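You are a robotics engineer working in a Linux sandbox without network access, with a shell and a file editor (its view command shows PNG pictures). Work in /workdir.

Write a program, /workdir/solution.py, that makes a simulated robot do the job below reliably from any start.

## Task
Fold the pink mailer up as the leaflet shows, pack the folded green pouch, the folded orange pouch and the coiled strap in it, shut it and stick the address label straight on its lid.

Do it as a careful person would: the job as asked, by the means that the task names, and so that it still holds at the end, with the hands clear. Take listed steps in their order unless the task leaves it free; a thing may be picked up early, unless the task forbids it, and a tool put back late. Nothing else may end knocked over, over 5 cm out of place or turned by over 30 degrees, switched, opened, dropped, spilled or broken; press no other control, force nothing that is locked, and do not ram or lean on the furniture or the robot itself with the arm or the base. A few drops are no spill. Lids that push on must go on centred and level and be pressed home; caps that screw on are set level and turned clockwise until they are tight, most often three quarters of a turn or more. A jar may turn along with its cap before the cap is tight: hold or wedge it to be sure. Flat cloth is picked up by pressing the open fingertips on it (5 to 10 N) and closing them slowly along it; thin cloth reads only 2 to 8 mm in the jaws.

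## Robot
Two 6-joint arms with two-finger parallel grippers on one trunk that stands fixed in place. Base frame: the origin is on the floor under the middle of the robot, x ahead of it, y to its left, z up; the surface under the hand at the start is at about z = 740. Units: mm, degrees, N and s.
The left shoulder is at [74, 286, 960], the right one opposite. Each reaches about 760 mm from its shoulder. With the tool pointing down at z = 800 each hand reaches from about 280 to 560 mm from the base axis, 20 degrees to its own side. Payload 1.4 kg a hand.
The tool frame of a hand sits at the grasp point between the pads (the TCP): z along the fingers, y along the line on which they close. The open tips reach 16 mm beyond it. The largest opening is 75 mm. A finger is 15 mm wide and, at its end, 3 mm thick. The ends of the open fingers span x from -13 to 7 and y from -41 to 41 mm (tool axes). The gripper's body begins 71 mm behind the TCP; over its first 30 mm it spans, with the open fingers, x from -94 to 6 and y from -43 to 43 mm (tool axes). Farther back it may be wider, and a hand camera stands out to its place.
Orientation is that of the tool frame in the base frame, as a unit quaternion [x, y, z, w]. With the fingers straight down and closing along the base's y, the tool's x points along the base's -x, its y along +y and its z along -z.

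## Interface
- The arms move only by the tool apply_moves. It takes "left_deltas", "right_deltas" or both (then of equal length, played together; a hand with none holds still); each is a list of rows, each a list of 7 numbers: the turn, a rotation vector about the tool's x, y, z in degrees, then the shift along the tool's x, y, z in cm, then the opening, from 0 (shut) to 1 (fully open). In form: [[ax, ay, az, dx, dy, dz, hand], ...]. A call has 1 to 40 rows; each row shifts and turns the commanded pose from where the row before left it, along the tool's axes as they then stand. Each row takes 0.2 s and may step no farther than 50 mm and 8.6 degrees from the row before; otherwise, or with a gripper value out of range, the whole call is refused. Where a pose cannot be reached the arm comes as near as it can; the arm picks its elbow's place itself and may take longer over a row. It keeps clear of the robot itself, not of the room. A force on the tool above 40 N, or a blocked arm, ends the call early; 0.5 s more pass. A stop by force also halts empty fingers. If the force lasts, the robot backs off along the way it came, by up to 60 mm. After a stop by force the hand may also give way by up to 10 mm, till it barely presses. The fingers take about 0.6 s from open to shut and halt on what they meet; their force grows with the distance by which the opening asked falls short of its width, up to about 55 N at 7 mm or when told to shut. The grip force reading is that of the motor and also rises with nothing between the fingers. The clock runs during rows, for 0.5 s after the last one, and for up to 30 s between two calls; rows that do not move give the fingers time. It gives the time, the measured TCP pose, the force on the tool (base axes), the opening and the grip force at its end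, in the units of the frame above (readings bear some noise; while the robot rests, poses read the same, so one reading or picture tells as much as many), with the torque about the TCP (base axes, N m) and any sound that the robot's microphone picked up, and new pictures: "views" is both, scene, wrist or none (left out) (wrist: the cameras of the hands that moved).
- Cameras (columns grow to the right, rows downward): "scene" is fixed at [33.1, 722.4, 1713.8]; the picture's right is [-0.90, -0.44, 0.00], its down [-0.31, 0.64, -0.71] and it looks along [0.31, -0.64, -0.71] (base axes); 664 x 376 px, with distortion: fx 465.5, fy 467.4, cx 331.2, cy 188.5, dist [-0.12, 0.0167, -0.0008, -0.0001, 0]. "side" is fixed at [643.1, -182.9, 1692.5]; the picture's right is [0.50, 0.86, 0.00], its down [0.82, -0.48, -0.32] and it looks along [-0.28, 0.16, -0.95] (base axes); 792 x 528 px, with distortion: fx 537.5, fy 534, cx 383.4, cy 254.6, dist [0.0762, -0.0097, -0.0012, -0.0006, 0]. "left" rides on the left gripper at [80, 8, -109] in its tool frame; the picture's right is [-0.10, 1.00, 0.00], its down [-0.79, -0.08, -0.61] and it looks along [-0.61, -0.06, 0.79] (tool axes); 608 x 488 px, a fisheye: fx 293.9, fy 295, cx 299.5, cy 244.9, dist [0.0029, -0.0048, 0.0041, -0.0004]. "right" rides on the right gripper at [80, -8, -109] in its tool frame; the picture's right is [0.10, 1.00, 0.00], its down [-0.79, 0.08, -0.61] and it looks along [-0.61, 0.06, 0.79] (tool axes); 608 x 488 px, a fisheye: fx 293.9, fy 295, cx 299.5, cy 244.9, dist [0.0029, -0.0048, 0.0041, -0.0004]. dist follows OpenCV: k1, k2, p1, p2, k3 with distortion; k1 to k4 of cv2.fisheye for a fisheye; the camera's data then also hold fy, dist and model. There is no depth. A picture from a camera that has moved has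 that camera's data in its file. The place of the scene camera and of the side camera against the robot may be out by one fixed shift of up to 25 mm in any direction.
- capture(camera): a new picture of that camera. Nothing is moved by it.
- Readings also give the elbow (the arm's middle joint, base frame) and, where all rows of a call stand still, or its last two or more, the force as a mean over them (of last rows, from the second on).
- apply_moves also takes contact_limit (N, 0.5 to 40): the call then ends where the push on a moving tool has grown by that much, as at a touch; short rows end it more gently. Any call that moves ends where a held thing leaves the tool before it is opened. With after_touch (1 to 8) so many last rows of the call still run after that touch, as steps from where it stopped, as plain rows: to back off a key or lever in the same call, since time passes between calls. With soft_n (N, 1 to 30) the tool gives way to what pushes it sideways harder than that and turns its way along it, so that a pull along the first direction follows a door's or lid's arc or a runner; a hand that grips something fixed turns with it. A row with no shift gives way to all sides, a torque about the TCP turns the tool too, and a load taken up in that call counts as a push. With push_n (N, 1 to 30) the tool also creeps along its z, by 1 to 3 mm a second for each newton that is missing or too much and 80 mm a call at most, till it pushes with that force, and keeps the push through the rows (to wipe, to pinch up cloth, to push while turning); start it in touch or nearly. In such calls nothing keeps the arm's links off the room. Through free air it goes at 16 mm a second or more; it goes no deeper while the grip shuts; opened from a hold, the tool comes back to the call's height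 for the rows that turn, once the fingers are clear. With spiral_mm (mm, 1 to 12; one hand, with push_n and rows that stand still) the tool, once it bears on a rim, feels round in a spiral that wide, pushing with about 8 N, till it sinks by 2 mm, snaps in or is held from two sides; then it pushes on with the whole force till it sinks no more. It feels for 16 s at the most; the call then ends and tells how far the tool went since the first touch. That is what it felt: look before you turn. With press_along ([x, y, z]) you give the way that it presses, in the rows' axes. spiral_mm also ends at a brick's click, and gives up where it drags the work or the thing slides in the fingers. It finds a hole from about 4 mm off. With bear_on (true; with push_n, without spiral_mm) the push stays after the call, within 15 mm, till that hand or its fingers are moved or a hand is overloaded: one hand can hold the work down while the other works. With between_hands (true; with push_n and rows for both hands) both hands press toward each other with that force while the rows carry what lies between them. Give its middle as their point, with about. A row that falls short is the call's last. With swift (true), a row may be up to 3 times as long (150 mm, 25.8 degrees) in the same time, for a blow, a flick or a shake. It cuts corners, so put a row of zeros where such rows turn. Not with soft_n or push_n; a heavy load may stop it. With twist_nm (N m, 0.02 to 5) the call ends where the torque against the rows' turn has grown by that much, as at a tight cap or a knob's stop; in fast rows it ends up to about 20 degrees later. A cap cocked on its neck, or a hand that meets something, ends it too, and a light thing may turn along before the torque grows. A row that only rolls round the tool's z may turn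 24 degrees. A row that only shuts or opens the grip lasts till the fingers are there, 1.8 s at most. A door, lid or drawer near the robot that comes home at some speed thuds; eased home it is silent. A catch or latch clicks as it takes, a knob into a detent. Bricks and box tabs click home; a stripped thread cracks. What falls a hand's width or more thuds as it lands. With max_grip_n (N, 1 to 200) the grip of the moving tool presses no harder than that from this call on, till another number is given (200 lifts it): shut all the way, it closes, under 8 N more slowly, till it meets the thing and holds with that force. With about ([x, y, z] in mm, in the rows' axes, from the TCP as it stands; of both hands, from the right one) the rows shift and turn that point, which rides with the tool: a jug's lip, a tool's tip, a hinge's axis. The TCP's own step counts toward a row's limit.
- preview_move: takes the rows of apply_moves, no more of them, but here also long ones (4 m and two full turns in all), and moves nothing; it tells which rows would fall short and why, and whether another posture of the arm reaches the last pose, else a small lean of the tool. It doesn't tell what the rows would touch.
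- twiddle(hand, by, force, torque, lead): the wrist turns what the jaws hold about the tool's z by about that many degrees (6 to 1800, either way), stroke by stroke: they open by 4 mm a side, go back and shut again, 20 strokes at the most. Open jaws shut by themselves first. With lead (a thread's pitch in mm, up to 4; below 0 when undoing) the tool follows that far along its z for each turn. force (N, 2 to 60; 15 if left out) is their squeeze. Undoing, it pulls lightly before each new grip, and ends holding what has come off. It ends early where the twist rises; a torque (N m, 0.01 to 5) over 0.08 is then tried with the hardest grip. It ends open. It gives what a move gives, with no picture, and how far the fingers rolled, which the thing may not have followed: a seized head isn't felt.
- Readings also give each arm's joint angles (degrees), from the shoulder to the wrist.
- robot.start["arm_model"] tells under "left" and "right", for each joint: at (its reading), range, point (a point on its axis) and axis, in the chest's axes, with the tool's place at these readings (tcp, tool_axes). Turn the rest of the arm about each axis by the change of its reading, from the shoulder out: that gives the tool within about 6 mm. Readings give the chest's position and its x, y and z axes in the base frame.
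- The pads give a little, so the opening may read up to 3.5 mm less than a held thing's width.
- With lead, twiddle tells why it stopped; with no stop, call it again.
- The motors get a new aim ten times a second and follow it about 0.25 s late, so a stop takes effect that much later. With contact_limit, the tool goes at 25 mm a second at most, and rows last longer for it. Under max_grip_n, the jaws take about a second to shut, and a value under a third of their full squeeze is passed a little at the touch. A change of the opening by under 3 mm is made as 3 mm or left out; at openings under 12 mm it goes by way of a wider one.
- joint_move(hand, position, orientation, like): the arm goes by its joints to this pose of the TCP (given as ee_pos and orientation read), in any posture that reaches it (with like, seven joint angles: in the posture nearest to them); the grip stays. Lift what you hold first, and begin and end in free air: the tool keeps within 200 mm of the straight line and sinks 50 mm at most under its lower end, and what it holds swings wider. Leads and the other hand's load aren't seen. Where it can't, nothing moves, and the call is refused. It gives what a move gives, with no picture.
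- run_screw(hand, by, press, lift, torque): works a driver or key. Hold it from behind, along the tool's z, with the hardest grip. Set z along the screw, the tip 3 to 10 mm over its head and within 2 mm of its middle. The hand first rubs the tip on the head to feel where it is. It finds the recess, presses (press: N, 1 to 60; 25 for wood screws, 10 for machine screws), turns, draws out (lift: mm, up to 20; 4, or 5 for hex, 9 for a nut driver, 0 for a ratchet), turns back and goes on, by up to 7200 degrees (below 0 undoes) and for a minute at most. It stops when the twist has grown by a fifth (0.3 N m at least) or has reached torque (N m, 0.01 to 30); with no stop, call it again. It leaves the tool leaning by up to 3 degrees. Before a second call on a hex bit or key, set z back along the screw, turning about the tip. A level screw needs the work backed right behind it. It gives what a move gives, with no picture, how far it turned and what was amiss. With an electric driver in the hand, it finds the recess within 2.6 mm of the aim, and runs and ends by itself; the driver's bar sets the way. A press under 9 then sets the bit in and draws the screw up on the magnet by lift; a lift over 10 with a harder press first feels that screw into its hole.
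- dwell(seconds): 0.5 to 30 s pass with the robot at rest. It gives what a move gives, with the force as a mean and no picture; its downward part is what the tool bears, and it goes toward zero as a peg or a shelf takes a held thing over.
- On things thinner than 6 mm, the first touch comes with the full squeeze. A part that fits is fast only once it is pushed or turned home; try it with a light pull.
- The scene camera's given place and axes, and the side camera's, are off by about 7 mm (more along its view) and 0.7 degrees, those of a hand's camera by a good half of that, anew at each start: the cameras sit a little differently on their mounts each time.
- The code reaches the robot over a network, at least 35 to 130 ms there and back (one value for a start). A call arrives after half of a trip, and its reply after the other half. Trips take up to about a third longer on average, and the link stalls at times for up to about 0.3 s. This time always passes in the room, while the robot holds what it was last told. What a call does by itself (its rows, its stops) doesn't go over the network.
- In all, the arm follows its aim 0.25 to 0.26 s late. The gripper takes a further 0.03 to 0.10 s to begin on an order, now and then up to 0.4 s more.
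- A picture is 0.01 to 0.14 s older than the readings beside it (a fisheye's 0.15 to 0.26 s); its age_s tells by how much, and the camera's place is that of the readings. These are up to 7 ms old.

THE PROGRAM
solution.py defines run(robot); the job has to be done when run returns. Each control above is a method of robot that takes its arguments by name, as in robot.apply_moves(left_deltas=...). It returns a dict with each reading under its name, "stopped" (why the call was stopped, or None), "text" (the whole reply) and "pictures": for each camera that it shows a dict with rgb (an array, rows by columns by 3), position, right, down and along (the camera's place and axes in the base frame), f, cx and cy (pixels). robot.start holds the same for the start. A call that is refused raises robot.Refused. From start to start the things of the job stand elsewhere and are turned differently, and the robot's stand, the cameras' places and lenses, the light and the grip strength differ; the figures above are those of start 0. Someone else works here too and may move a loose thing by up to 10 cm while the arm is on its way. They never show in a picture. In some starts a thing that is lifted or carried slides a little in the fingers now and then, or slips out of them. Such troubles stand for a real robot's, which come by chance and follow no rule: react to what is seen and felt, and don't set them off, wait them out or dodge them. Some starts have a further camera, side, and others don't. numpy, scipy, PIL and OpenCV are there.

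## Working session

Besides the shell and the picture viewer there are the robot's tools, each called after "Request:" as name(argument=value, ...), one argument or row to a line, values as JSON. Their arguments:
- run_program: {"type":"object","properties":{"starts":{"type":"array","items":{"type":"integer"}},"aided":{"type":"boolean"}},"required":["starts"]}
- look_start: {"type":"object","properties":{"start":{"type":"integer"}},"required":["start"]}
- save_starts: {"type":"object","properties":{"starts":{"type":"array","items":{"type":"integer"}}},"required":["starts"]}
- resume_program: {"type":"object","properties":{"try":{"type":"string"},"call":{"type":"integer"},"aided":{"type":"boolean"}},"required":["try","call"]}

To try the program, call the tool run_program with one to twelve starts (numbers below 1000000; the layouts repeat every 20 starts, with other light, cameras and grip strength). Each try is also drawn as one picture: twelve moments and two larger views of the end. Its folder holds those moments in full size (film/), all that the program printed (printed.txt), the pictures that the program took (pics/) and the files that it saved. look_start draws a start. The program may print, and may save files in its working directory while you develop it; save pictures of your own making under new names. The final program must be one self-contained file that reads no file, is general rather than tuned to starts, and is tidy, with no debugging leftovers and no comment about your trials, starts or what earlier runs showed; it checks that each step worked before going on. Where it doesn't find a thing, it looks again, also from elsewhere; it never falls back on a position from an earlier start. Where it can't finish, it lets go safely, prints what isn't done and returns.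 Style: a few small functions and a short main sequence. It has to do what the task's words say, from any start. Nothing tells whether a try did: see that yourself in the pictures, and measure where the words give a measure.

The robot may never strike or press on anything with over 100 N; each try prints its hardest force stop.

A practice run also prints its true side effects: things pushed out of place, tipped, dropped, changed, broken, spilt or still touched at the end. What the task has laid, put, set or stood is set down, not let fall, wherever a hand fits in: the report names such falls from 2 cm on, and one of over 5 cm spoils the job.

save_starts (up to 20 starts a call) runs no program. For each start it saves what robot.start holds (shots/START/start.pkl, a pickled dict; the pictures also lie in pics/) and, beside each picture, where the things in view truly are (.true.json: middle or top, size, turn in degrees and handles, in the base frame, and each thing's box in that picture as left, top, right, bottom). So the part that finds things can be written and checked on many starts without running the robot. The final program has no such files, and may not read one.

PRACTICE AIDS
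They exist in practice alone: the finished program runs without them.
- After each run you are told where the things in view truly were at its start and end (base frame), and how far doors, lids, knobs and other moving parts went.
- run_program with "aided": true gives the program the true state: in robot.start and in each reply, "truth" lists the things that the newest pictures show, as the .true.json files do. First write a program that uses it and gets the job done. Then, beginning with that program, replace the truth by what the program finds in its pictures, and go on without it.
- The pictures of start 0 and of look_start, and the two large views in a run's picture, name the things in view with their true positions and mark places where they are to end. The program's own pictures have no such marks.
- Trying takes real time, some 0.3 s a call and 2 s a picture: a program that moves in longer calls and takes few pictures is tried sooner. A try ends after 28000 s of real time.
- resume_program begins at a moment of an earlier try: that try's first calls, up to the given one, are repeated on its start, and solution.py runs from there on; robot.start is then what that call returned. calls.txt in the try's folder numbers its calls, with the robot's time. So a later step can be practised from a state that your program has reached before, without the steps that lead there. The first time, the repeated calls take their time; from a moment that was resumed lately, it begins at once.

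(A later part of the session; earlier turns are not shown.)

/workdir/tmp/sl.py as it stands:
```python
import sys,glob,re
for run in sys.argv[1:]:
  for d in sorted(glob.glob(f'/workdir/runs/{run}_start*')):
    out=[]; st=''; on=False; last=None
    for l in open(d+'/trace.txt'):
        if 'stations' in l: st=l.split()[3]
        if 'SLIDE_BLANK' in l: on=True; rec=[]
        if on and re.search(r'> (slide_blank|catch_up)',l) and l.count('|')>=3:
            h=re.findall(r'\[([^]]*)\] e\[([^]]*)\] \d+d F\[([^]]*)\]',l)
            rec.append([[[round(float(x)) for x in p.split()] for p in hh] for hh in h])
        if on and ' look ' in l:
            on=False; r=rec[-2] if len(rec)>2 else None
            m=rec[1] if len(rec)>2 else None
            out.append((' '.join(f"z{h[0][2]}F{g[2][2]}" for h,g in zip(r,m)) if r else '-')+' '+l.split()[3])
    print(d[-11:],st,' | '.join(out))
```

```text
truly, at the start (base frame, mm): pink mailer middle [441.0, 37.0, 741.0], turned -71.0 degrees; folded green pouch middle [677.0, -193.0, 749.0], turned -27.0 degrees; pink mailer inside top [445.0, 39.0, 743.0], turned -71.0 degrees; folded orange pouch middle [480.0, -387.0, 749.0], turned -152.0 degrees; coiled strap middle [487.0, -268.0, 749.0], turned -118.0 degrees; address label middle [625.0, 338.0, 815.0], turned -78.0 degrees; pink mailer left front ear middle [321.0, 119.0, 741.0], turned to -0.0 degrees (shut 90.0, open 0.0); pink mailer front wall middle [359.0, 8.0, 741.0], turned to 0.0 degrees (shut 90.0, open 0.0); pink mailer left outer wall middle [399.0, 157.0, 741.0], turned to -0.0 degrees (shut 90.0, open 0.0); pink mailer left wall top middle [388.0, 189.0, 741.0], turned to 0.0 degrees (shut 90.0, open 0.0); pink mailer left inner wall middle [377.0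, 220.0, 741.0], turned to 0.0 degrees (shut 90.0, open 0.0); pink mailer right front ear middle [399.0, -102.0, 741.0], turned to -0.0 degrees (shut 90.0, open 0.0); pink mailer left back ear middle [483.0, 177.0, 741.0], turned to 0.0 degrees (shut 90.0, open 0.0); pink mailer back wall middle [523.0, 66.0, 741.0], turned to -0.0 degrees (shut 90.0, open 0.0); pink mailer right outer wall middle [483.0, -82.0, 741.0], turned to -0.0 degrees (shut 90.0, open 0.0); pink mailer right wall top middle [494.0, -114.0, 741.0], turned to 0.0 degrees (shut 90.0, open 0.0)
truly, at the end (base frame, mm): pink mailer middle [416.0, -28.0, 741.0], turned -94.0 degrees; folded green pouch middle [426.0, -6.0, 752.0], turned 86.0 degrees; pink mailer inside top [420.0, -28.0, 743.0], turned -94.0 degrees; folded orange pouch middle [425.0, -6.0, 770.0], turned -95.0 degrees; coiled strap middle [425.0, -81.0, 752.0], turned 47.0 degrees; address label middle [416.0, -48.0, 802.0], turned -94.0 degrees; pink mailer left wall top middle [422.0, 65.0, 803.0], turned to 89.2 degrees (shut 90.0, open 0.0); pink mailer right wall top middle [409.0, -120.0, 803.0], turned to 86.3 degrees (shut 90.0, open 0.0); pink mailer left front ear middle [390.0, 67.0, 771.0], turned to 89.5 degrees (shut 90.0, open 0.0); pink mailer left outer wall middle [422.0, 68.0, 772.0], turned to 89.5 degrees (shut 90.0, open 0.0); pink mailer right outer wall middle [409.0, -124.0, 772.0], turned to 89.6 degrees (shut 90.0, open 0.0); pink mailer left lid wing middle [422.0, 55.0, 778.0], turned to 93.0 degrees (shut 90.0, open 0.0); pink mailer right lid wing middle [410.0, -111.0, 778.0], turned to 94.3 degrees (shut 90.0, open 0.0); pink mailer left inner wall middle [422.0, 61.0, 773.0], turned to 90.1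 degrees (shut 90.0, open 0.0); pink mailer right front ear middle [377.0, -118.0, 771.0], turned to 89.5 degrees (shut 90.0, open 0.0); pink mailer right inner wall middle [409.0, -117.0, 773.0], turned to 93.0 degrees (shut 90.0, open 0.0)
truly, parts that move: pink mailer left front ear turns from 90 (shut) to 0 (open) degrees: -0 at the start, -44 to 153.6 on the way, 89.5 at the end; pink mailer front wall turns from 90 (shut) to 0 (open) degrees: 0 at the start, 0 to 150.8 on the way, 89.2 at the end; pink mailer left outer wall turns from 90 (shut) to 0 (open) degrees: -0 at the start, -0.2 to 91 on the way, 89.5 at the end; pink mailer left wall top turns from 90 (shut) to 0 (open) degrees: 0 at the start, 0 to 98.8 on the way, 89.2 at the end; pink mailer left inner wall turns from 90 (shut) to 0 (open) degrees: 0 at the start, 0 to 108.7 on the way, 90.1 at the end; pink mailer right front ear turns from 90 (shut) to 0 (open) degrees: -0 at the start, -44 to 158.6 on the way, 89.5 at the end; pink mailer left back ear turns from 90 (shut) to 0 (open) degrees: 0 at the start, -60.7 to 151.5 on the way, 89.5 at the end; pink mailer back wall turns from 90 (shut) to 0 (open) degrees: -0 at the start, -0 to 157 on the way, 91.2 at the end
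The mailer is folded, packed, shut and labelled.

start 93: the program ran to its end; ended at 1057 s after 601 calls; force stops 0; side effects: none; picture: runs/105_start93/film.png
truly, at the start (base frame, mm): pink mailer middle [328.0, 44.0, 741.0], turned -49.0 degrees; folded green pouch middle [425.0, -292.0, 749.0], turned -15.0 degrees; pink mailer inside top [331.0, 46.0, 743.0], turned -49.0 degrees; folded orange pouch middle [245.0, -319.0, 749.0], turned 27.0 degrees; coiled strap middle [283.0, -223.0, 749.0], turned -165.0 degrees; address label middle [467.0, 376.0, 815.0], turned -89.0 degrees; pink mailer front wall middle [262.0, -13.0, 741.0], turned to 0.0 degrees (shut 90.0, open 0.0); pink mailer right front ear middle [340.0, -101.0, 741.0], turned to -0.0 degrees (shut 90.0, open 0.0); pink mailer left outer wall middle [245.0, 139.0, 741.0], turned to -0.0 degrees (shut 90.0, open 0.0); pink mailer left front ear middle [186.0, 76.0, 741.0], turned to -0.0 degrees (shut 90.0, open 0.0); pink mailer left wall top middle [222.0, 165.0, 741.0], turned to 0.0 degrees (shut 90.0, open 0.0); pink mailer back wall middle [393.0, 101.0, 741.0], turned to -0.0 degrees (shut 90.0, open 0.0); pink mailer right inner wall middle [455.0, -102.0, 741.0], turned to 0.0 degrees (shut 90.0, open 0.0); pink mailer right wall top middle [433.0, -77.0, 741.0], turned to 0.0 degrees (shut 90.0, open 0.0); pink mailer left back ear middle [315.0, 188.0, 741.0], turned to 0.0 degrees (shut 90.0, open 0.0); pink mailer right outer wall middle [411.0, -52.0, 741.0], turned to -0.0 degrees (shut 90.0, open 0.0)
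truly, at the end (base frame, mm): pink mailer middle [417.0, -3.0, 741.0], turned -93.0 degrees; folded green pouch middle [430.0, 18.0, 752.0], turned 86.0 degrees; pink mailer inside top [421.0, -3.0, 743.0], turned -93.0 degrees; folded orange pouch middle [426.0, 19.0, 770.0], turned 88.0 degrees; coiled strap middle [427.0, -54.0, 752.0], turned 40.0 degrees; address label middle [411.0, -26.0, 802.0], turned -93.0 degrees; pink mailer right wall top middle [412.0, -95.0, 803.0], turned to 90.1 degrees (shut 90.0, open 0.0); pink mailer left wall top middle [422.0, 90.0, 803.0], turned to 86.3 degrees (shut 90.0, open 0.0); pink mailer right outer wall middle [412.0, -99.0, 772.0], turned to 89.5 degrees (shut 90.0, open 0.0); pink mailer left front ear middle [390.0, 91.0, 771.0], turned to 89.5 degrees (shut 90.0, open 0.0); pink mailer left outer wall middle [422.0, 93.0, 772.0], turned to 89.6 degrees (shut 90.0, open 0.0); pink mailer right lid wing middle [413.0, -85.0, 778.0], turned to 95.6 degrees (shut 90.0, open 0.0); pink mailer right front ear middle [380.0, -94.0, 771.0], turned to 89.5 degrees (shut 90.0, open 0.0); pink mailer right inner wall middle [412.0, -92.0, 773.0], turned to 89.2 degrees (shut 90.0, open 0.0); pink mailer left lid wing middle [422.0, 79.0, 778.0], turned to 95.5 degrees (shut 90.0, open 0.0); pink mailer left inner wall middle [422.0, 86.0, 773.0], turned to 93.0 degrees (shut 90.0, open 0.0)
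truly, parts that move: pink mailer front wall turns from 90 (shut) to 0 (open) degrees: 0 at the start, 0 to 149.2 on the way, 89.3 at the end; pink mailer right front ear turns from 90 (shut) to 0 (open) degrees: -0 at the start, -37.6 to 155 on the way, 89.5 at the end; pink mailer left outer wall turns from 90 (shut) to 0 (open) degrees: -0 at the start, -0.1 to 90.4 on the way, 89.6 at the end; pink mailer left front ear turns from 90 (shut) to 0 (open) degrees: -0 at the start, -37.6 to 157.8 on the way, 89.5 at the end; pink mailer left wall top turns from 90 (shut) to 0 (open) degrees: 0 at the start, -0.8 to 98.1 on the way, 86.3 at the end; pink mailer back wall turns from 90 (shut) to 0 (open) degrees: -0 at the start, -0 to 147.8 on the way, 91.2 at the end; pink mailer right inner wall turns from 90 (shut) to 0 (open) degrees: 0 at the start, 0 to 108.3 on the way, 89.2 at the end; pink mailer right wall top turns from 90 (shut) to 0 (open) degrees: 0 at the start, -0.4 to 98.1 on the way, 90.1 at the end
The mailer is folded, packed, shut and labelled.

start 97: the program ran to its end; ended at 735 s after 456 calls; force stops 1, the hardest at 40 N; side effects: none; picture: runs/105_start97/film.png
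truly, at the start (base frame, mm): pink mailer middle [432.0, 53.0, 741.0], turned -83.0 degrees; folded green pouch middle [533.0, -237.0, 749.0], turned -147.0 degrees; pink mailer inside top [436.0, 53.0, 743.0], turned -83.0 degrees; folded orange pouch middle [525.0, -388.0, 749.0], turned -115.0 degrees; coiled strap middle [322.0, -145.0, 749.0], turned -45.0 degrees; address label middle [642.0, 353.0, 815.0], turned -117.0 degrees; pink mailer right front ear middle [361.0, -74.0, 741.0], turned to -0.0 degrees (shut 90.0, open 0.0); pink mailer right inner wall middle [455.0, -139.0, 741.0], turned to 0.0 degrees (shut 90.0, open 0.0); pink mailer left front ear middle [332.0, 159.0, 741.0], turned to -0.0 degrees (shut 90.0, open 0.0); pink mailer right wall top middle [451.0, -106.0, 741.0], turned to 0.0 degrees (shut 90.0, open 0.0); pink mailer right outer wall middle [447.0, -73.0, 741.0], turned to -0.0 degrees (shut 90.0, open 0.0); pink mailer front wall middle [346.0, 42.0, 741.0], turned to 0.0 degrees (shut 90.0, open 0.0); pink mailer left outer wall middle [416.0, 178.0, 741.0], turned to -0.0 degrees (shut 90.0, open 0.0); pink mailer left wall top middle [412.0, 212.0, 741.0], turned to 0.0 degrees (shut 90.0, open 0.0); pink mailer left inner wall middle [408.0, 245.0, 741.0], turned to 0.0 degrees (shut 90.0, open 0.0); pink mailer right back ear middle [531.0, -53.0, 741.0], turned to 0.0 degrees (shut 90.0, open 0.0)
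truly, at the end (base frame, mm): pink mailer middle [402.0, -43.0, 741.0], turned -87.0 degrees; folded green pouch middle [400.0, -344.0, 749.0], turned -156.0 degrees; pink mailer inside top [406.0, -42.0, 743.0], turned -87.0 degrees; folded orange pouch middle [525.0, -388.0, 749.0], turned -115.0 degrees; coiled strap middle [318.0, -417.0, 749.0], turned -6.0 degrees; address label middle [642.0, 353.0, 815.0], turned -117.0 degrees; pink mailer left wall top middle [394.0, 92.0, 793.0], turned to 26.1 degrees (shut 90.0, open 0.0); pink mailer right front ear middle [373.0, -140.0, 773.0], turned to 83.9 degrees (shut 90.0, open 0.0); pink mailer left inner wall middle [396.0, 67.0, 811.0], turned to 71.1 degrees (shut 90.0, open 0.0); pink mailer right lid wing middle [466.0, -146.0, 858.0], turned to 0.0 degrees (shut 90.0, open 0.0); pink mailer left lid wing middle [452.0, 67.0, 858.0], turned to 6.4 degrees (shut 90.0, open 0.0); pink mailer left outer wall middle [395.0, 72.0, 766.0], turned to 51.6 degrees (shut 90.0, open 0.0); pink mailer left front ear middle [362.0, 49.0, 773.0], turned to 86.8 degrees (shut 90.0, open 0.0); pink mailer right wall top middle [411.0, -203.0, 742.0], turned to 0.3 degrees (shut 90.0, open 0.0); pink mailer right inner wall middle [413.0, -235.0, 747.0], turned to 9.2 degrees (shut 90.0, open 0.0); pink mailer right outer wall middle [409.0, -169.0, 742.0], turned to 0.3 degrees (shut 90.0, open 0.0)
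truly, parts that move: pink mailer right front ear turns from 90 (shut) to 0 (open) degrees: -0 at the start, -19.8 to 151.3 on the way, 83.9 at the end; pink mailer right inner wall turns from 90 (shut) to 0 (open) degrees: 0 at the start, 0 to 27 on the way, 9.2 at the end; pink mailer left front ear turns from 90 (shut) to 0 (open) degrees: -0 at the start, -19.8 to 155.7 on the way, 86.8 at the end; pink mailer right wall top turns from 90 (shut) to 0 (open) degrees: 0 at the start, 0 to 12 on the way, 0.3 at the end; pink mailer right outer wall turns from 90 (shut) to 0 (open) degrees: -0 at the start, -0.1 to 2.4 on the way, 0.3 at the end; pink mailer front wall turns from 90 (shut) to 0 (open) degrees: 0 at the start, 0 to 143.5 on the way, 84.7 at the end; pink mailer left outer wall turns from 90 (shut) to 0 (open) degrees: -0 at the start, -0.1 to 92.6 on the way, 51.6 at the end; pink mailer left wall top turns from 90 (shut) to 0 (open) degrees: 0 at the start, -1.5 to 65 on the way, 26.1 at the end
straighten the mailer: the front wall is not between the fingers
straighten the mailer: the front wall is not between the fingers
roll a side over: stopped in row 5 (left hand): the arm was blocked; the commanded pose is now the measured one
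roll a side over: stopped in row 11 (right hand): the force on the tool passed its limit at 40 N (the readings are from after the stop); the commanded pose is now the measured one
Stopped: could not roll a side over. Not done: fold sides, pack, close mailer, label mailer, check lid.

start 98: the program ran to its end; ended at 1011 s after 596 calls; force stops 0; side effects: none; picture: runs/105_start98/film.png
truly, at the start (base frame, mm): pink mailer middle [214.0, 204.0, 741.0], turned -100.0 degrees; folded green pouch middle [400.0, -126.0, 749.0], turned 40.0 degrees; pink mailer inside top [218.0, 203.0, 743.0], turned -100.0 degrees; folded orange pouch middle [253.0, -200.0, 749.0], turned 75.0 degrees; coiled strap middle [281.0, -27.0, 749.0], turned 30.0 degrees; address label middle [400.0, 443.0, 815.0], turned -69.0 degrees; pink mailer right inner wall middle [181.0, 13.0, 741.0], turned to 0.0 degrees (shut 90.0, open 0.0); pink mailer right back ear middle [278.0, 74.0, 741.0], turned to 0.0 degrees (shut 90.0, open 0.0); pink mailer right wall top middle [187.0, 46.0, 741.0], turned to 0.0 degrees (shut 90.0, open 0.0); pink mailer right outer wall middle [192.0, 80.0, 741.0], turned to -0.0 degrees (shut 90.0, open 0.0); pink mailer right lid wing middle [366.0, 69.0, 741.0], turned to 0.0 degrees (shut 90.0, open 0.0); pink mailer left back ear middle [319.0, 305.0, 741.0], turned to 0.0 degrees (shut 90.0, open 0.0); pink mailer back wall middle [300.0, 189.0, 741.0], turned to -0.0 degrees (shut 90.0, open 0.0); pink mailer left outer wall middle [236.0, 329.0, 741.0], turned to -0.0 degrees (shut 90.0, open 0.0); pink mailer right front ear middle [110.0, 103.0, 741.0], turned to -0.0 degrees (shut 90.0, open 0.0); pink mailer left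 lid wing middle [403.0, 279.0, 741.0], turned to 0.0 degrees (shut 90.0, open 0.0)
truly, at the end (base frame, mm): pink mailer middle [400.0, 6.0, 741.0], turned -92.0 degrees; folded green pouch middle [410.0, 25.0, 752.0], turned 93.0 degrees; pink mailer inside top [404.0, 6.0, 743.0], turned -92.0 degrees; folded orange pouch middle [414.0, 24.0, 770.0], turned 83.0 degrees; coiled strap middle [410.0, -48.0, 752.0], turned 136.0 degrees; address label middle [394.0, -19.0, 802.0], turned -91.0 degrees; pink mailer right wall top middle [397.0, -86.0, 803.0], turned to 85.6 degrees (shut 90.0, open 0.0); pink mailer left wall top middle [403.0, 99.0, 803.0], turned to 83.3 degrees (shut 90.0, open 0.0); pink mailer left front ear middle [371.0, 100.0, 771.0], turned to 89.5 degrees (shut 90.0, open 0.0); pink mailer right outer wall middle [397.0, -90.0, 772.0], turned to 89.6 degrees (shut 90.0, open 0.0); pink mailer left outer wall middle [403.0, 102.0, 772.0], turned to 89.6 degrees (shut 90.0, open 0.0); pink mailer right lid wing middle [398.0, -77.0, 778.0], turned to 93.3 degrees (shut 90.0, open 0.0); pink mailer right inner wall middle [397.0, -83.0, 773.0], turned to 93.7 degrees (shut 90.0, open 0.0); pink mailer left lid wing middle [403.0, 89.0, 778.0], turned to 95.2 degrees (shut 90.0, open 0.0); pink mailer left inner wall middle [403.0, 95.0, 773.0], turned to 96.0 degrees (shut 90.0, open 0.0); pink mailer right back ear middle [428.0, -87.0, 770.0], turned to 89.5 degrees (shut 90.0, open 0.0)
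truly, parts that move: pink mailer right inner wall turns from 90 (shut) to 0 (open) degrees: 0 at the start, 0 to 109 on the way, 93.7 at the end; pink mailer right back ear turns from 90 (shut) to 0 (open) degrees: 0 at the start, -34.4 to 146.7 on the way, 89.5 at the end; pink mailer right wall top turns from 90 (shut) to 0 (open) degrees: 0 at the start, 0 to 99.5 on the way, 85.6 at the end; pink mailer right outer wall turns from 90 (shut) to 0 (open) degrees: -0 at the start, -0.1 to 90.5 on the way, 89.6 at the end; pink mailer right lid wing turns from 90 (shut) to 0 (open) degrees: 0 at the start, 0 to 171.6 on the way, 93.3 at the end; pink mailer left back ear turns from 90 (shut) to 0 (open) degrees: 0 at the start, -34.4 to 148.6 on the way, 89.5 at the end; pink mailer back wall turns from 90 (shut) to 0 (open) degrees: -0 at the start, -0 to 149.8 on the way, 91.2 at the end; pink mailer left outer wall turns from 90 (shut) to 0 (open) degrees: -0 at the start, -0.1 to 90.4 on the way, 89.6 at the end
The mailer is folded, packed, shut and labelled.

start 99: the program ran to its end; ended at 1143 s after 649 calls; force stops 1, the hardest at 40 N; side effects: none; picture: runs/105_start99/film.png
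truly, at the start (base frame, mm): pink mailer middle [395.0, 160.0, 741.0], turned -99.0 degrees; folded green pouch middle [588.0, -133.0, 749.0], turned -104.0 degrees; pink mailer inside top [399.0, 159.0, 743.0], turned -99.0 degrees; folded orange pouch middle [592.0, -265.0, 749.0], turned 10.0 degrees; coiled strap middle [493.0, -86.0, 749.0], turned 62.0 degrees; address label middle [516.0, 347.0, 815.0], turned -54.0 degrees; pink mailer front wall middle [309.0, 174.0, 741.0], turned to 0.0 degrees (shut 90.0, open 0.0); pink mailer left front ear middle [329.0, 289.0, 741.0], turned to -0.0 degrees (shut 90.0, open 0.0); pink mailer left outer wall middle [415.0, 285.0, 741.0], turned to -0.0 degrees (shut 90.0, open 0.0); pink mailer back wall middle [481.0, 146.0, 741.0], turned to -0.0 degrees (shut 90.0, open 0.0); pink mailer right front ear middle [291.0, 58.0, 741.0], turned to -0.0 degrees (shut 90.0, open 0.0); pink mailer left wall top middle [420.0, 318.0, 741.0], turned to 0.0 degrees (shut 90.0, open 0.0); pink mailer right outer wall middle [374.0, 35.0, 741.0], turned to -0.0 degrees (shut 90.0, open 0.0); pink mailer left back ear middle [498.0, 262.0, 741.0], turned to 0.0 degrees (shut 90.0, open 0.0); pink mailer left inner wall middle [426.0, 351.0, 741.0], turned to 0.0 degrees (shut 90.0, open 0.0); pink mailer right wall top middle [369.0, 2.0, 741.0], turned to 0.0 degrees (shut 90.0, open 0.0)
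truly, at the end (base frame, mm): pink mailer middle [414.0, -4.0, 741.0], turned -95.0 degrees; folded green pouch middle [424.0, 17.0, 752.0], turned -96.0 degrees; pink mailer inside top [418.0, -4.0, 743.0], turned -95.0 degrees; folded orange pouch middle [420.0, 21.0, 770.0], turned 85.0 degrees; coiled strap middle [419.0, -53.0, 752.0], turned -152.0 degrees; address label middle [405.0, -25.0, 802.0], turned -95.0 degrees; pink mailer right wall top middle [405.0, -96.0, 803.0], turned to 85.0 degrees (shut 90.0, open 0.0); pink mailer left wall top middle [422.0, 89.0, 803.0], turned to 83.8 degrees (shut 90.0, open 0.0); pink mailer right outer wall middle [405.0, -99.0, 772.0], turned to 89.6 degrees (shut 90.0, open 0.0); pink mailer right lid wing middle [407.0, -86.0, 778.0], turned to 95.0 degrees (shut 90.0, open 0.0); pink mailer right inner wall middle [406.0, -92.0, 773.0], turned to 94.3 degrees (shut 90.0, open 0.0); pink mailer right front ear middle [374.0, -93.0, 771.0], turned to 89.5 degrees (shut 90.0, open 0.0); pink mailer left front ear middle [390.0, 91.0, 771.0], turned to 89.5 degrees (shut 90.0, open 0.0); pink mailer right back ear middle [436.0, -99.0, 770.0], turned to 89.5 degrees (shut 90.0, open 0.0); pink mailer left outer wall middle [422.0, 92.0, 772.0], turned to 89.6 degrees (shut 90.0, open 0.0); pink mailer left lid wing middle [422.0, 78.0, 778.0], turned to 96.1 degrees (shut 90.0, open 0.0)
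truly, parts that move: pink mailer front wall turns from 90 (shut) to 0 (open) degrees: 0 at the start, 0 to 154.2 on the way, 89.3 at the end; pink mailer left front ear turns from 90 (shut) to 0 (open) degrees: -0 at the start, -56.1 to 156.5 on the way, 89.5 at the end; pink mailer left outer wall turns from 90 (shut) to 0 (open) degrees: -0 at the start, -0.1 to 90.4 on the way, 89.6 at the end; pink mailer back wall turns from 90 (shut) to 0 (open) degrees: -0 at the start, -0 to 155.1 on the way, 91.1 at the end; pink mailer right front ear turns from 90 (shut) to 0 (open) degrees: -0 at the start, -56.1 to 155.3 on the way, 89.5 at the end; pink mailer left wall top turns from 90 (shut) to 0 (open) degrees: 0 at the start, 0 to 98 on the way, 83.8 at the end; pink mailer right outer wall turns from 90 (shut) to 0 (open) degrees: -0 at the start, -0.1 to 90.5 on the way, 89.6 at the end; pink mailer left back ear turns from 90 (shut) to 0 (open) degrees: 0 at the start, -54.4 to 150.9 on the way, 89.5 at the end
slide the blank: stopped in row 3 (left hand): the force on the tool passed its limit at 40 N (the readings are from after the stop); the commanded pose is now the measured one
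The mailer is folded, packed, shut and labelled.

start 83: the program ran to its end; ended at 1075 s after 635 calls; force stops 0; side effects: none; picture: runs/105_start83/film.png
truly, at the start (base frame, mm): pink mailer middle [331.0, 190.0, 741.0], turned -98.0 degrees; folded green pouch middle [597.0, -19.0, 749.0], turned 33.0 degrees; pink mailer inside top [335.0, 189.0, 743.0], turned -98.0 degrees; folded orange pouch middle [414.0, -257.0, 749.0], turned 73.0 degrees; coiled strap middle [288.0, -168.0, 749.0], turned -82.0 degrees; address label middle [636.0, 461.0, 815.0], turned -56.0 degrees; pink mailer left outer wall middle [350.0, 315.0, 741.0], turned to -0.0 degrees (shut 90.0, open 0.0); pink mailer left wall top middle [355.0, 348.0, 741.0], turned to 0.0 degrees (shut 90.0, open 0.0); pink mailer left front ear middle [264.0, 318.0, 741.0], turned to -0.0 degrees (shut 90.0, open 0.0); pink mailer left back ear middle [433.0, 293.0, 741.0], turned to 0.0 degrees (shut 90.0, open 0.0); pink mailer left inner wall middle [360.0, 381.0, 741.0], turned to 0.0 degrees (shut 90.0, open 0.0); pink mailer front wall middle [245.0, 202.0, 741.0], turned to 0.0 degrees (shut 90.0, open 0.0); pink mailer back wall middle [417.0, 177.0, 741.0], turned to -0.0 degrees (shut 90.0, open 0.0); pink mailer left lid wing middle [518.0, 270.0, 741.0], turned to 0.0 degrees (shut 90.0, open 0.0); pink mailer lid middle [502.0, 164.0, 741.0], turned to -0.0 degrees (shut 90.0, open 0.0); pink mailer right outer wall middle [312.0, 64.0, 741.0], turned to -0.0 degrees (shut 90.0, open 0.0)
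truly, at the end (base frame, mm): pink mailer middle [416.0, 10.0, 741.0], turned -93.0 degrees; folded green pouch middle [427.0, 25.0, 752.0], turned 87.0 degrees; pink mailer inside top [420.0, 10.0, 743.0], turned -93.0 degrees; folded orange pouch middle [423.0, 31.0, 770.0], turned 88.0 degrees; coiled strap middle [425.0, -44.0, 752.0], turned 44.0 degrees; address label middle [414.0, -7.0, 802.0], turned -91.0 degrees; pink mailer left wall top middle [421.0, 103.0, 803.0], turned to 84.4 degrees (shut 90.0, open 0.0); pink mailer right wall top middle [410.0, -83.0, 803.0], turned to 87.6 degrees (shut 90.0, open 0.0); pink mailer left front ear middle [389.0, 104.0, 771.0], turned to 89.5 degrees (shut 90.0, open 0.0); pink mailer left outer wall middle [421.0, 106.0, 772.0], turned to 89.6 degrees (shut 90.0, open 0.0); pink mailer right outer wall middle [410.0, -86.0, 772.0], turned to 89.6 degrees (shut 90.0, open 0.0); pink mailer left lid wing middle [421.0, 92.0, 778.0], turned to 94.8 degrees (shut 90.0, open 0.0); pink mailer left inner wall middle [421.0, 99.0, 773.0], turned to 94.9 degrees (shut 90.0, open 0.0); pink mailer right lid wing middle [412.0, -73.0, 778.0], turned to 94.2 degrees (shut 90.0, open 0.0); pink mailer right inner wall middle [411.0, -79.0, 773.0], turned to 91.7 degrees (shut 90.0, open 0.0); pink mailer right front ear middle [379.0, -81.0, 771.0], turned to 89.5 degrees (shut 90.0, open 0.0)
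truly, parts that move: pink mailer left outer wall turns from 90 (shut) to 0 (open) degrees: -0 at the start, -0.1 to 90.5 on the way, 89.6 at the end; pink mailer left wall top turns from 90 (shut) to 0 (open) degrees: 0 at the start, 0 to 98.9 on the way, 84.4 at the end; pink mailer left front ear turns from 90 (shut) to 0 (open) degrees: -0 at the start, -28.7 to 156.9 on the way, 89.5 at the end; pink mailer left back ear turns from 90 (shut) to 0 (open) degrees: 0 at the start, -33.8 to 155 on the way, 89.5 at the end; pink mailer left inner wall turns from 90 (shut) to 0 (open) degrees: 0 at the start, 0 to 108.5 on the way, 94.9 at the end; pink mailer front wall turns from 90 (shut) to 0 (open) degrees: 0 at the start, 0 to 147.2 on the way, 89.2 at the end; pink mailer back wall turns from 90 (shut) to 0 (open) degrees: -0 at the start, -0 to 149.7 on the way, 91.2 at the end; pink mailer left lid wing turns from 90 (shut) to 0 (open) degrees: 0 at the start, 0 to 172 on the way, 94.8 at the end
The mailer is folded, packed, shut and labelled.

start 86: the program ran to its end; ended at 1176 s after 688 calls; force stops 0; side effects: none; picture: runs/105_start86/film.png
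truly, at the start (base frame, mm): pink mailer middle [347.0, 92.0, 741.0], turned -85.0 degrees; folded green pouch middle [486.0, -96.0, 749.0], turned -116.0 degrees; pink mailer inside top [351.0, 92.0, 743.0], turned -85.0 degrees; folded orange pouch middle [464.0, -235.0, 749.0], turned 79.0 degrees; coiled strap middle [638.0, -176.0, 749.0], turned 63.0 degrees; address label middle [532.0, 389.0, 815.0], turned -86.0 degrees; pink mailer left outer wall middle [336.0, 218.0, 741.0], turned to -0.0 degrees (shut 90.0, open 0.0); pink mailer left back ear middle [422.0, 216.0, 741.0], turned to 0.0 degrees (shut 90.0, open 0.0); pink mailer left wall top middle [333.0, 251.0, 741.0], turned to 0.0 degrees (shut 90.0, open 0.0); pink mailer back wall middle [434.0, 99.0, 741.0], turned to -0.0 degrees (shut 90.0, open 0.0); pink mailer left front ear middle [252.0, 202.0, 741.0], turned to -0.0 degrees (shut 90.0, open 0.0); pink mailer left inner wall middle [331.0, 285.0, 741.0], turned to 0.0 degrees (shut 90.0, open 0.0); pink mailer front wall middle [260.0, 84.0, 741.0], turned to -0.0 degrees (shut 90.0, open 0.0); pink mailer left lid wing middle [510.0, 213.0, 741.0], turned to 0.0 degrees (shut 90.0, open 0.0); pink mailer lid middle [519.0, 106.0, 741.0], turned to -0.0 degrees (shut 90.0, open 0.0); pink mailer right outer wall middle [357.0, -34.0, 741.0], turned to -0.0 degrees (shut 90.0, open 0.0)
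truly, at the end (base frame, mm): pink mailer middle [416.0, 8.0, 741.0], turned -93.0 degrees; folded green pouch middle [433.0, 27.0, 752.0], turned -92.0 degrees; pink mailer inside top [420.0, 8.0, 743.0], turned -93.0 degrees; folded orange pouch middle [427.0, 28.0, 770.0], turned 88.0 degrees; coiled strap middle [428.0, -49.0, 752.0], turned -132.0 degrees; address label middle [420.0, -14.0, 802.0], turned -93.0 degrees; pink mailer right wall top middle [412.0, -84.0, 803.0], turned to 86.4 degrees (shut 90.0, open 0.0); pink mailer left wall top middle [421.0, 101.0, 803.0], turned to 86.9 degrees (shut 90.0, open 0.0); pink mailer right outer wall middle [412.0, -88.0, 772.0], turned to 89.6 degrees (shut 90.0, open 0.0); pink mailer left outer wall middle [421.0, 104.0, 772.0], turned to 89.6 degrees (shut 90.0, open 0.0); pink mailer right lid wing middle [413.0, -74.0, 778.0], turned to 95.1 degrees (shut 90.0, open 0.0); pink mailer left lid wing middle [421.0, 91.0, 778.0], turned to 95.2 degrees (shut 90.0, open 0.0); pink mailer left inner wall middle [420.0, 97.0, 773.0], turned to 92.4 degrees (shut 90.0, open 0.0); pink mailer lid middle [417.0, 8.0, 800.0], turned to 91.3 degrees (shut 90.0, open 0.0); pink mailer front wall middle [359.0, 11.0, 772.0], turned to 89.3 degrees (shut 90.0, open 0.0); pink mailer tuck flap middle [362.0, 11.0, 771.0], turned to 88.3 degrees (shut 90.0, open 0.0)
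truly, parts that move: pink mailer left outer wall turns from 90 (shut) to 0 (open) degrees: -0 at the start, -0.1 to 90.5 on the way, 89.6 at the end; pink mailer left back ear turns from 90 (shut) to 0 (open) degrees: 0 at the start, -49.9 to 152.4 on the way, 89.5 at the end; pink mailer left wall top turns from 90 (shut) to 0 (open) degrees: 0 at the start, 0 to 99.3 on the way, 86.9 at the end; pink mailer back wall turns from 90 (shut) to 0 (open) degrees: -0 at the start, -0 to 154 on the way, 91.1 at the end; pink mailer left front ear turns from 90 (shut) to 0 (open) degrees: -0 at the start, -26.2 to 159.5 on the way, 89.5 at the end; pink mailer left inner wall turns from 90 (shut) to 0 (open) degrees: 0 at the start, 0 to 110.3 on the way, 92.4 at the end; pink mailer front wall turns from 90 (shut) to 0 (open) degrees: -0 at the start, -0 to 145.8 on the way, 89.3 at the end; pink mailer left lid wing turns from 90 (shut) to 0 (open) degrees: 0 at the start, 0 to 172 on the way, 95.2 at the end
shut the lid: could not fold a wing
The mailer is folded, packed, shut and labelled.
```

```bash
cd /workdir; grep -E "SLIDE_BLANK|slide_blank|catch_up| look " runs/105_start80/trace.txt | cut -c1-200 | head -30; python tmp/sl.py 105
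```

```text
103   126 look (313,16,-102) err(3,-9,-1)
103   126 SLIDE_BLANK
104  130   > slide_blank:1110>travel:755 | r [119 123 89] e[ 0 1 -1] 0d F[ 2 -3 -1] g0.0 | 
105  132   > slide_blank:1110>travel:755 | l [-122 122  93] e[-3 -0 3] 1d F[-1 -6 -0] g0.0 | 
106   133  .. slide_blank:1111 ['stopped in row 3 (left hand): the force on the tool passed its limit at 40 N (the readings are from after the stop); the commanded pose is now the measured one']
106  133   > slide_blank:1111 | r [120 123 18] e[1 1 3] 0d F[-1 -1 0] g0.0 | l [-121 122  24] e[-2 0 9] 1d F[-1 -4 1] g0.0 | 
120   151 look (314,15,-102) err(4,-7,-1)
120   151 SLIDE_BLANK
121  154   > slide_blank:1110>travel:755 | r [119 122 91] e[ 0 -0 1] 1d F[ 2 -3 -0] g0.0 | 
122  158   > slide_blank:1110>travel:755 | l [-119 123  92] e[0 1 2] 1d F[1 3 0] g0.0 | 
123  159   > slide_blank:1111 | r [119 122 17] e[ 0 -0 2] 1d F[ 0 -0 2] g0.0 | l [-118 125  22] e[1 3 7] 1d F[-0 1 1] g0.0 | 
124   162  .. slide_blank:1112 ['stopped in row 9 (left hand): the force on the tool passed its limit at 40 N (the readings are from after the stop); the commanded pose is now the measured one']
124  162   > slide_blank:1112 | r [122 119 -0] e[-111 -75  -0] 20d F[-1 1 0] g0.0 | l [-107 128  11] e[-139 -25  11] 18d F[ 0 -3 1] g0.0 | 
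138   180 look (314,15,-102) err(5,-7,-1)
138   180 SLIDE_BLANK
139  183   > slide_blank:1110>travel:755 | r [118 119 89] e[-1 -3 -1] 0d F[ 3 -3 -1] g0.0 | 
140  187   > slide_blank:1110>travel:755 | l [-119 121  92] e[-0 -1 2] 0d F[-1 -6 -1] g0.0 | 
141  188   > slide_blank:1111 | r [118 119 17] e[-1 -3 2] 0d F[-1 1 1] g0.0 | l [-118 121  22] e[ 1 -1 7] 0d F[-0 2 2] g0.0 | 
142   190  .. slide_blank:1112 ['stopped in row 9 (left hand): the force on the tool passed its limit at 40 N (the readings are from after the stop); the commanded pose is now the measured one']
142  190   > slide_blank:1112 | r [112 118 -0] e[-121 -76  -0] 21d F[-2 2 1] g0.0 | l [-103 125  9] e[-134 -27  9] 18d F[1 1 0] g0.0 | box=(321, 18, -101, 0)
156   209 look (313,16,-102) err(4,-7,-1)
156   209 SLIDE_BLANK
157  213   > slide_blank:1110>travel:755 | r [119 122 92] e[ 0 -0 2] 0d F[ 3 -3 0] g0.0 | 
158  216   > slide_blank:1110>travel:755 | l [-120 123  91] e[-1 1 1] 1d F[-1 -4 -1] g0.0 | 
159  218   > slide_blank:1111 | r [118 122 19] e[-1 0 4] 0d F[-1 -0 1] g0.0 | l [-119 128  23] e[-0 6 8] 1d F[-0 -1 1] g0.0 | 
160   220  .. slide_blank:1112 ['stopped in row 9 (left hand): the force on the tool passed its limit at 40 N (the readings are from after the stop); the commanded pose is now the measured one']
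160  220   > slide_blank:1112 | r [119 119 -1] e[-113 -78  -1] 21d F[ 1 -1 2] g0.0 | l [-107 131  11] e[-139 -23  11] 18d F[-1 -2 -0] g0.0 | 
174   239 look (313,15,-102) err(4,-7,-0)
174   239 SLIDE_BLANK
175  242   > slide_blank:1110>travel:755 | r [118 122 90] e[-1 -0 -0] 0d F[ 2 -3 -0] g0.0 | 
105_start80 (335,-150,-90) - (314,15,-102) | - (314,15,-102) | - (313,16,-102) | - (313,15,-102) | - (313,16,-103) | - (313,16,-103)
105_start83 (335,0,-90) z1F8 z-1F4 (319,43,-100) | z1F11 z0F6 (319,36,-98) | z1F8 z0F5 (325,24,-94) | z0F4 z-1F6 (330,18,-91) | z1F8 z-1F5 (334,-1,-90)
105_start84 (375,0,-90) z0F6 z-1F6 (367,-11,-88)
105_start85 (335,-120,-90) z0F1 z5F7 (368,-98,-54) | z0F6 z0F6 (332,-110,-89)
105_start86 (335,0,-90) z2F6 z-1F4 (327,25,-94) | z3F8 z-1F7 (332,2,-92)
105_start87 (335,0,-90) z1F6 z-1F3 (338,-1,-89)
105_start90 (335,-60,-90) z0F2 z-1F4 (321,-32,-96) | z0F4 z-1F4 (337,-73,-89)
105_start91 (375,-20,-90) z1F5 z-2F4 (367,-37,-89) | z-3F0 z3F8 (376,-2,-92) | z-1F6 z-3F5 (374,-34,-88)
105_start93 (255,0,-90) z1F6 z-2F1 (257,-7,-91)
105_start97 (335,0,-90) z0F5 z0F6 (342,13,-95) | z-2F4 z0F8 (334,-11,-88)
105_start98 (335,-10,-90) z-1F6 z3F2 (332,-8,-91)
105_start99 (335,-10,-90) - (385,162,-99) | z-2F6 z0F2 (345,81,-102) | z-1F5 z1F6 (335,24,-95) | z-2F8 z0F6 (335,10,-94) | z2F6 z1F6 (340,-13,-88)
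```

```bash
cd /workdir && for S in 83 99 91; do echo == $S; grep -E "SLIDE_BLANK|slide_blank|catch_up| look " runs/105_start$S/trace.txt | grep -v travel| cut -c1-170 | sed 's/g0.0//g' | awk '/SLIDE/{n++} n>0 && n<3' | head -16; done
```

```text
== 83
102   127 SLIDE_BLANK
105  134   > slide_blank:1111 | r [118 121 18] e[-1 -1 3] 0d F[-0 -1 1]  | l [-119 125  16] e[-0 3 1] 1d F[-0 0 1]  | 
106  140   > slide_blank:1112 | r [270 170  0] e[ 4 -7 0] 2d F[-2 1 8]  | l [ 80 166 -0] e[18 20 -0] 6d F[-2 -4 4]  | Lwing=2 box=(351, 8, -98, 0)
107  142   > catch_up:777 | r [106 114  0] e[ 3 -8 0] 2d F[-1 -3 6]  | l [-82 139  0] e[21 17 0] 5d F[-0 5 2]  | 
108  142   > catch_up:777 | r [106 115  0] e[ 3 -7 0] 2d F[-0 -3 7]  | l [-83 138 -0] e[20 16 -0] 5d F[1 5 3]  | 
109  143   > catch_up:777 | r [106 116  0] e[ 3 -6 0] 2d F[ 1 -6 7]  | l [-84 136 -0] e[19 14 -0] 5d F[2 5 4]  | box=(350, 7, -97, 0)
110  144   > catch_up:777 | r [105 117  1] e[ 2 -5 1] 2d F[ 0 -4 5]  | l [-86 136 -1] e[17 14 -1] 5d F[3 6 5]  | box=(350, 6, -96, 0)
111  147   > slide_blank:1116 | r [118 120 85] e[-1 -2 -5] 1d F[ 1 -2 -1]  | l [-116 121  86] e[ 3 -1 -4] 1d F[-0 -1 -1]  | Rwing=1 Lbe=1 Lwing=1 Rbe=1 box=(327, 
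115   153  look (319,43,-100) err(3,-7,-0)
115   153 SLIDE_BLANK
118  160   > slide_blank:1111 | r [120 122 17] e[1 0 2] 1d F[ 0 -1 1]  | l [-119 124  21] e[-0 2 6] 0d F[1 2 1]  | 
119  164   > slide_blank:1112 | r [122 126  0] e[ 3 -36  0] 7d F[ 2 -10 11]  | l [-81 126 -1] e[ 3 1 -1] 1d F[-5 -6 6]  | Rwing=0 Lwing=0 box=(327, 38, -102, 0)
120  164   > catch_up:777 | r [100 87  0] e[ -3 -35  0] 7d F[ -1 -10  9]  | l [-100 123  -1] e[ 3 1 -1] 1d F[-4 2 5]  | box=(327, 37, -102, 0)
121  165   > catch_up:777 | r [100 88  0] e[ -3 -34  0] 7d F[ -2 -10 11]  | l [-100 123  -0] e[ 3 1 -0] 0d F[-3 4 5]  | 
122  166   > catch_up:777 | r [107 126  1] e[4 4 1] 1d F[ 0 -6 4]  | l [-96 131 -0] e[ 7 9 -0] 3d F[-1 2 6]  | Lbe=0 Lwing=1 box=(348, 12, -93, 0)
123  167   > catch_up:777 | r [106 126  1] e[3 4 1] 1d F[ 1 -5 6]  | l [-96 130 -0] e[ 7 8 -0] 3d F[-1 4 6]  | 
== 99
105   135 SLIDE_BLANK
108   142  .. slide_blank:1111 ['stopped in row 3 (left hand): the force on the tool passed its limit at 40 N (the readings are from after the stop); the commanded pose i
108  142   > slide_blank:1111 | r [120 117 36] e[ 1 -5 21] 1d F[-2 3 -1]  | l [-123 123  45] e[-4 1 30] 0d F[1 0 3]  | 
122   163 look (385,162,-99) err(-0,-10,-0)
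122   163 SLIDE_BLANK
125  171   > slide_blank:1111 | r [117 120 19] e[-2 -2 4] 0d F[-0 -0 1]  | l [-119 124  40] e[ 0 2 25] 1d F[-0 -3 10] g0.2 | 
126  178   > slide_blank:1112 | r [235 118 -1] e[-25  3 -1] 5d F[-6 2 6]  | l [73 84 1] e[17 2 1] 3d F[-1 -2 2]  | box=(353, 74, -103, 0)
127  179   > catch_up:777 | r [ 88 127 -1] e[-15  5 -1] 3d F[-4 3 4]  | l [-86 121  1] e[17 -1 1] 3d F[-1 2 6]  | box=(352, 73, -103, 0)
128  180   > catch_up:777 | r [ 94 125 -1] e[-9 3 -1] 2d F[-6 3 6]  | l [-88 122  1] e[15 -0 1] 3d F[1 5 4]  | 
129  181   > catch_up:777 | r [ 97 125 -2] e[-6 3 -2] 1d F[-5 2 6]  | l [-90 121  1] e[13 -1 1] 2d F[ 1 -0 5]  | 
130  182   > catch_up:777 | r [101 123 -2] e[-2 1 -2] 1d F[-7 3 7]  | l [-91 121  0] e[12 -1 0] 2d F[3 1 6]  | box=(352, 74, -103, 0)
131  186   > slide_blank:1116 | r [118 120 84] e[-1 -2 -6] 1d F[ 0 0 -1]  | l [-118 119  87] e[ 1 -3 -3] 1d F[-0 -2 -1]  | box=(352, 78, -102, 0)
137   193  look (345,81,-102) err(-1,-8,-0)
== 91
 94   115 SLIDE_BLANK
 97  122   > slide_blank:1111 | r [119 122 19] e[0 0 4] 0d F[ 0 -1 0]  | l [-118 122  18] e[ 1 -0 3] 1d F[-1 -2 2]  | 
 98  128   > slide_blank:1112 | r [173 -12  0] e[-2 -6 0] 1d F[ 1 -1 5]  | l [-4 45 -2] e[ 14 -21 -2] 4d F[-2 -1 4]  | box=(364, -44, -88, 0)
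 99  129   > catch_up:777 | r [104 117  0] e[ 1 -5 0] 1d F[ 1 -3 7]  | l [-84 112 -2] e[ 19 -10 -2] 4d F[-2 -4 4]  | box=(365, -42, -89, 0)
100  130   > catch_up:777 | r [104 118  0] e[ 1 -4 0] 1d F[ 1 -1 6]  | l [-86 114 -2] e[17 -8 -2] 3d F[ 1 -1 4]  | box=(366, -42, -89, 0)
101  131   > catch_up:777 | r [104 117 -0] e[ 1 -5 -0] 1d F[ 1 -5 6]  | l [-87 114 -2] e[16 -8 -2] 3d F[ 1 -0 5]  | 
102  132   > catch_up:777 | r [104 118  1] e[ 1 -4 1] 1d F[-2 4 6]  | l [-88 114 -2] e[15 -8 -2] 3d F[ 1 -4 4]  | 
103  134   > slide_blank:1116 | r [117 120 83] e[-2 -2 -7] 1d F[-1 5 1]  | l [-118 118  86] e[ 1 -4 -4] 1d F[ 0 2 -2]  | 
107   142  look (367,-37,-89) err(-5,1,0)
107   142 SLIDE_BLANK
110  149   > slide_blank:1111 | r [116 125 17] e[-3 3 2] 0d F[ 1 -3 1]  | l [-118 123  18] e[1 1 3] 1d F[-1 0 1]  | 
111  152   > slide_blank:1112 | r [ 71 133 -2] e[-19  5 -2] 3d F[-1 3 -0]  | l [-121 122  -1] e[ -5 -10 -1] 2d F[ 1 -2 8]  | box=(372, -20, -87, 0)
112  153   > catch_up:777 | r [ 86 128 -2] e[-17  6 -2] 3d F[0 0 3]  | l [-107 116  -1] e[-4 -6 -1] 1d F[-1 -5 6]  | box=(375, -17, -88, 0)
113  154   > catch_up:777 | r [ 88 127 -3] e[-15  5 -3] 3d F[ 0 -0 2]  | l [-107 117  -1] e[-4 -5 -1] 1d F[-0 -4 6]  | 
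114  155   > catch_up:777 | r [ 92 122 -3] e[-11  0 -3] 2d F[-1 2 2]  | l [-95 143  3] e[ 8 21 3] 5d F[-1 -6 4]  | box=(384, -5, -96, 0)
115  156   > catch_up:777 | r [ 93 122 -3] e[-10  0 -3] 2d F[-3 2 4]  | l [-95 144  3] e[ 8 22 3] 5d F[1 0 3]  | box=(385, -4, -96, 0)
```

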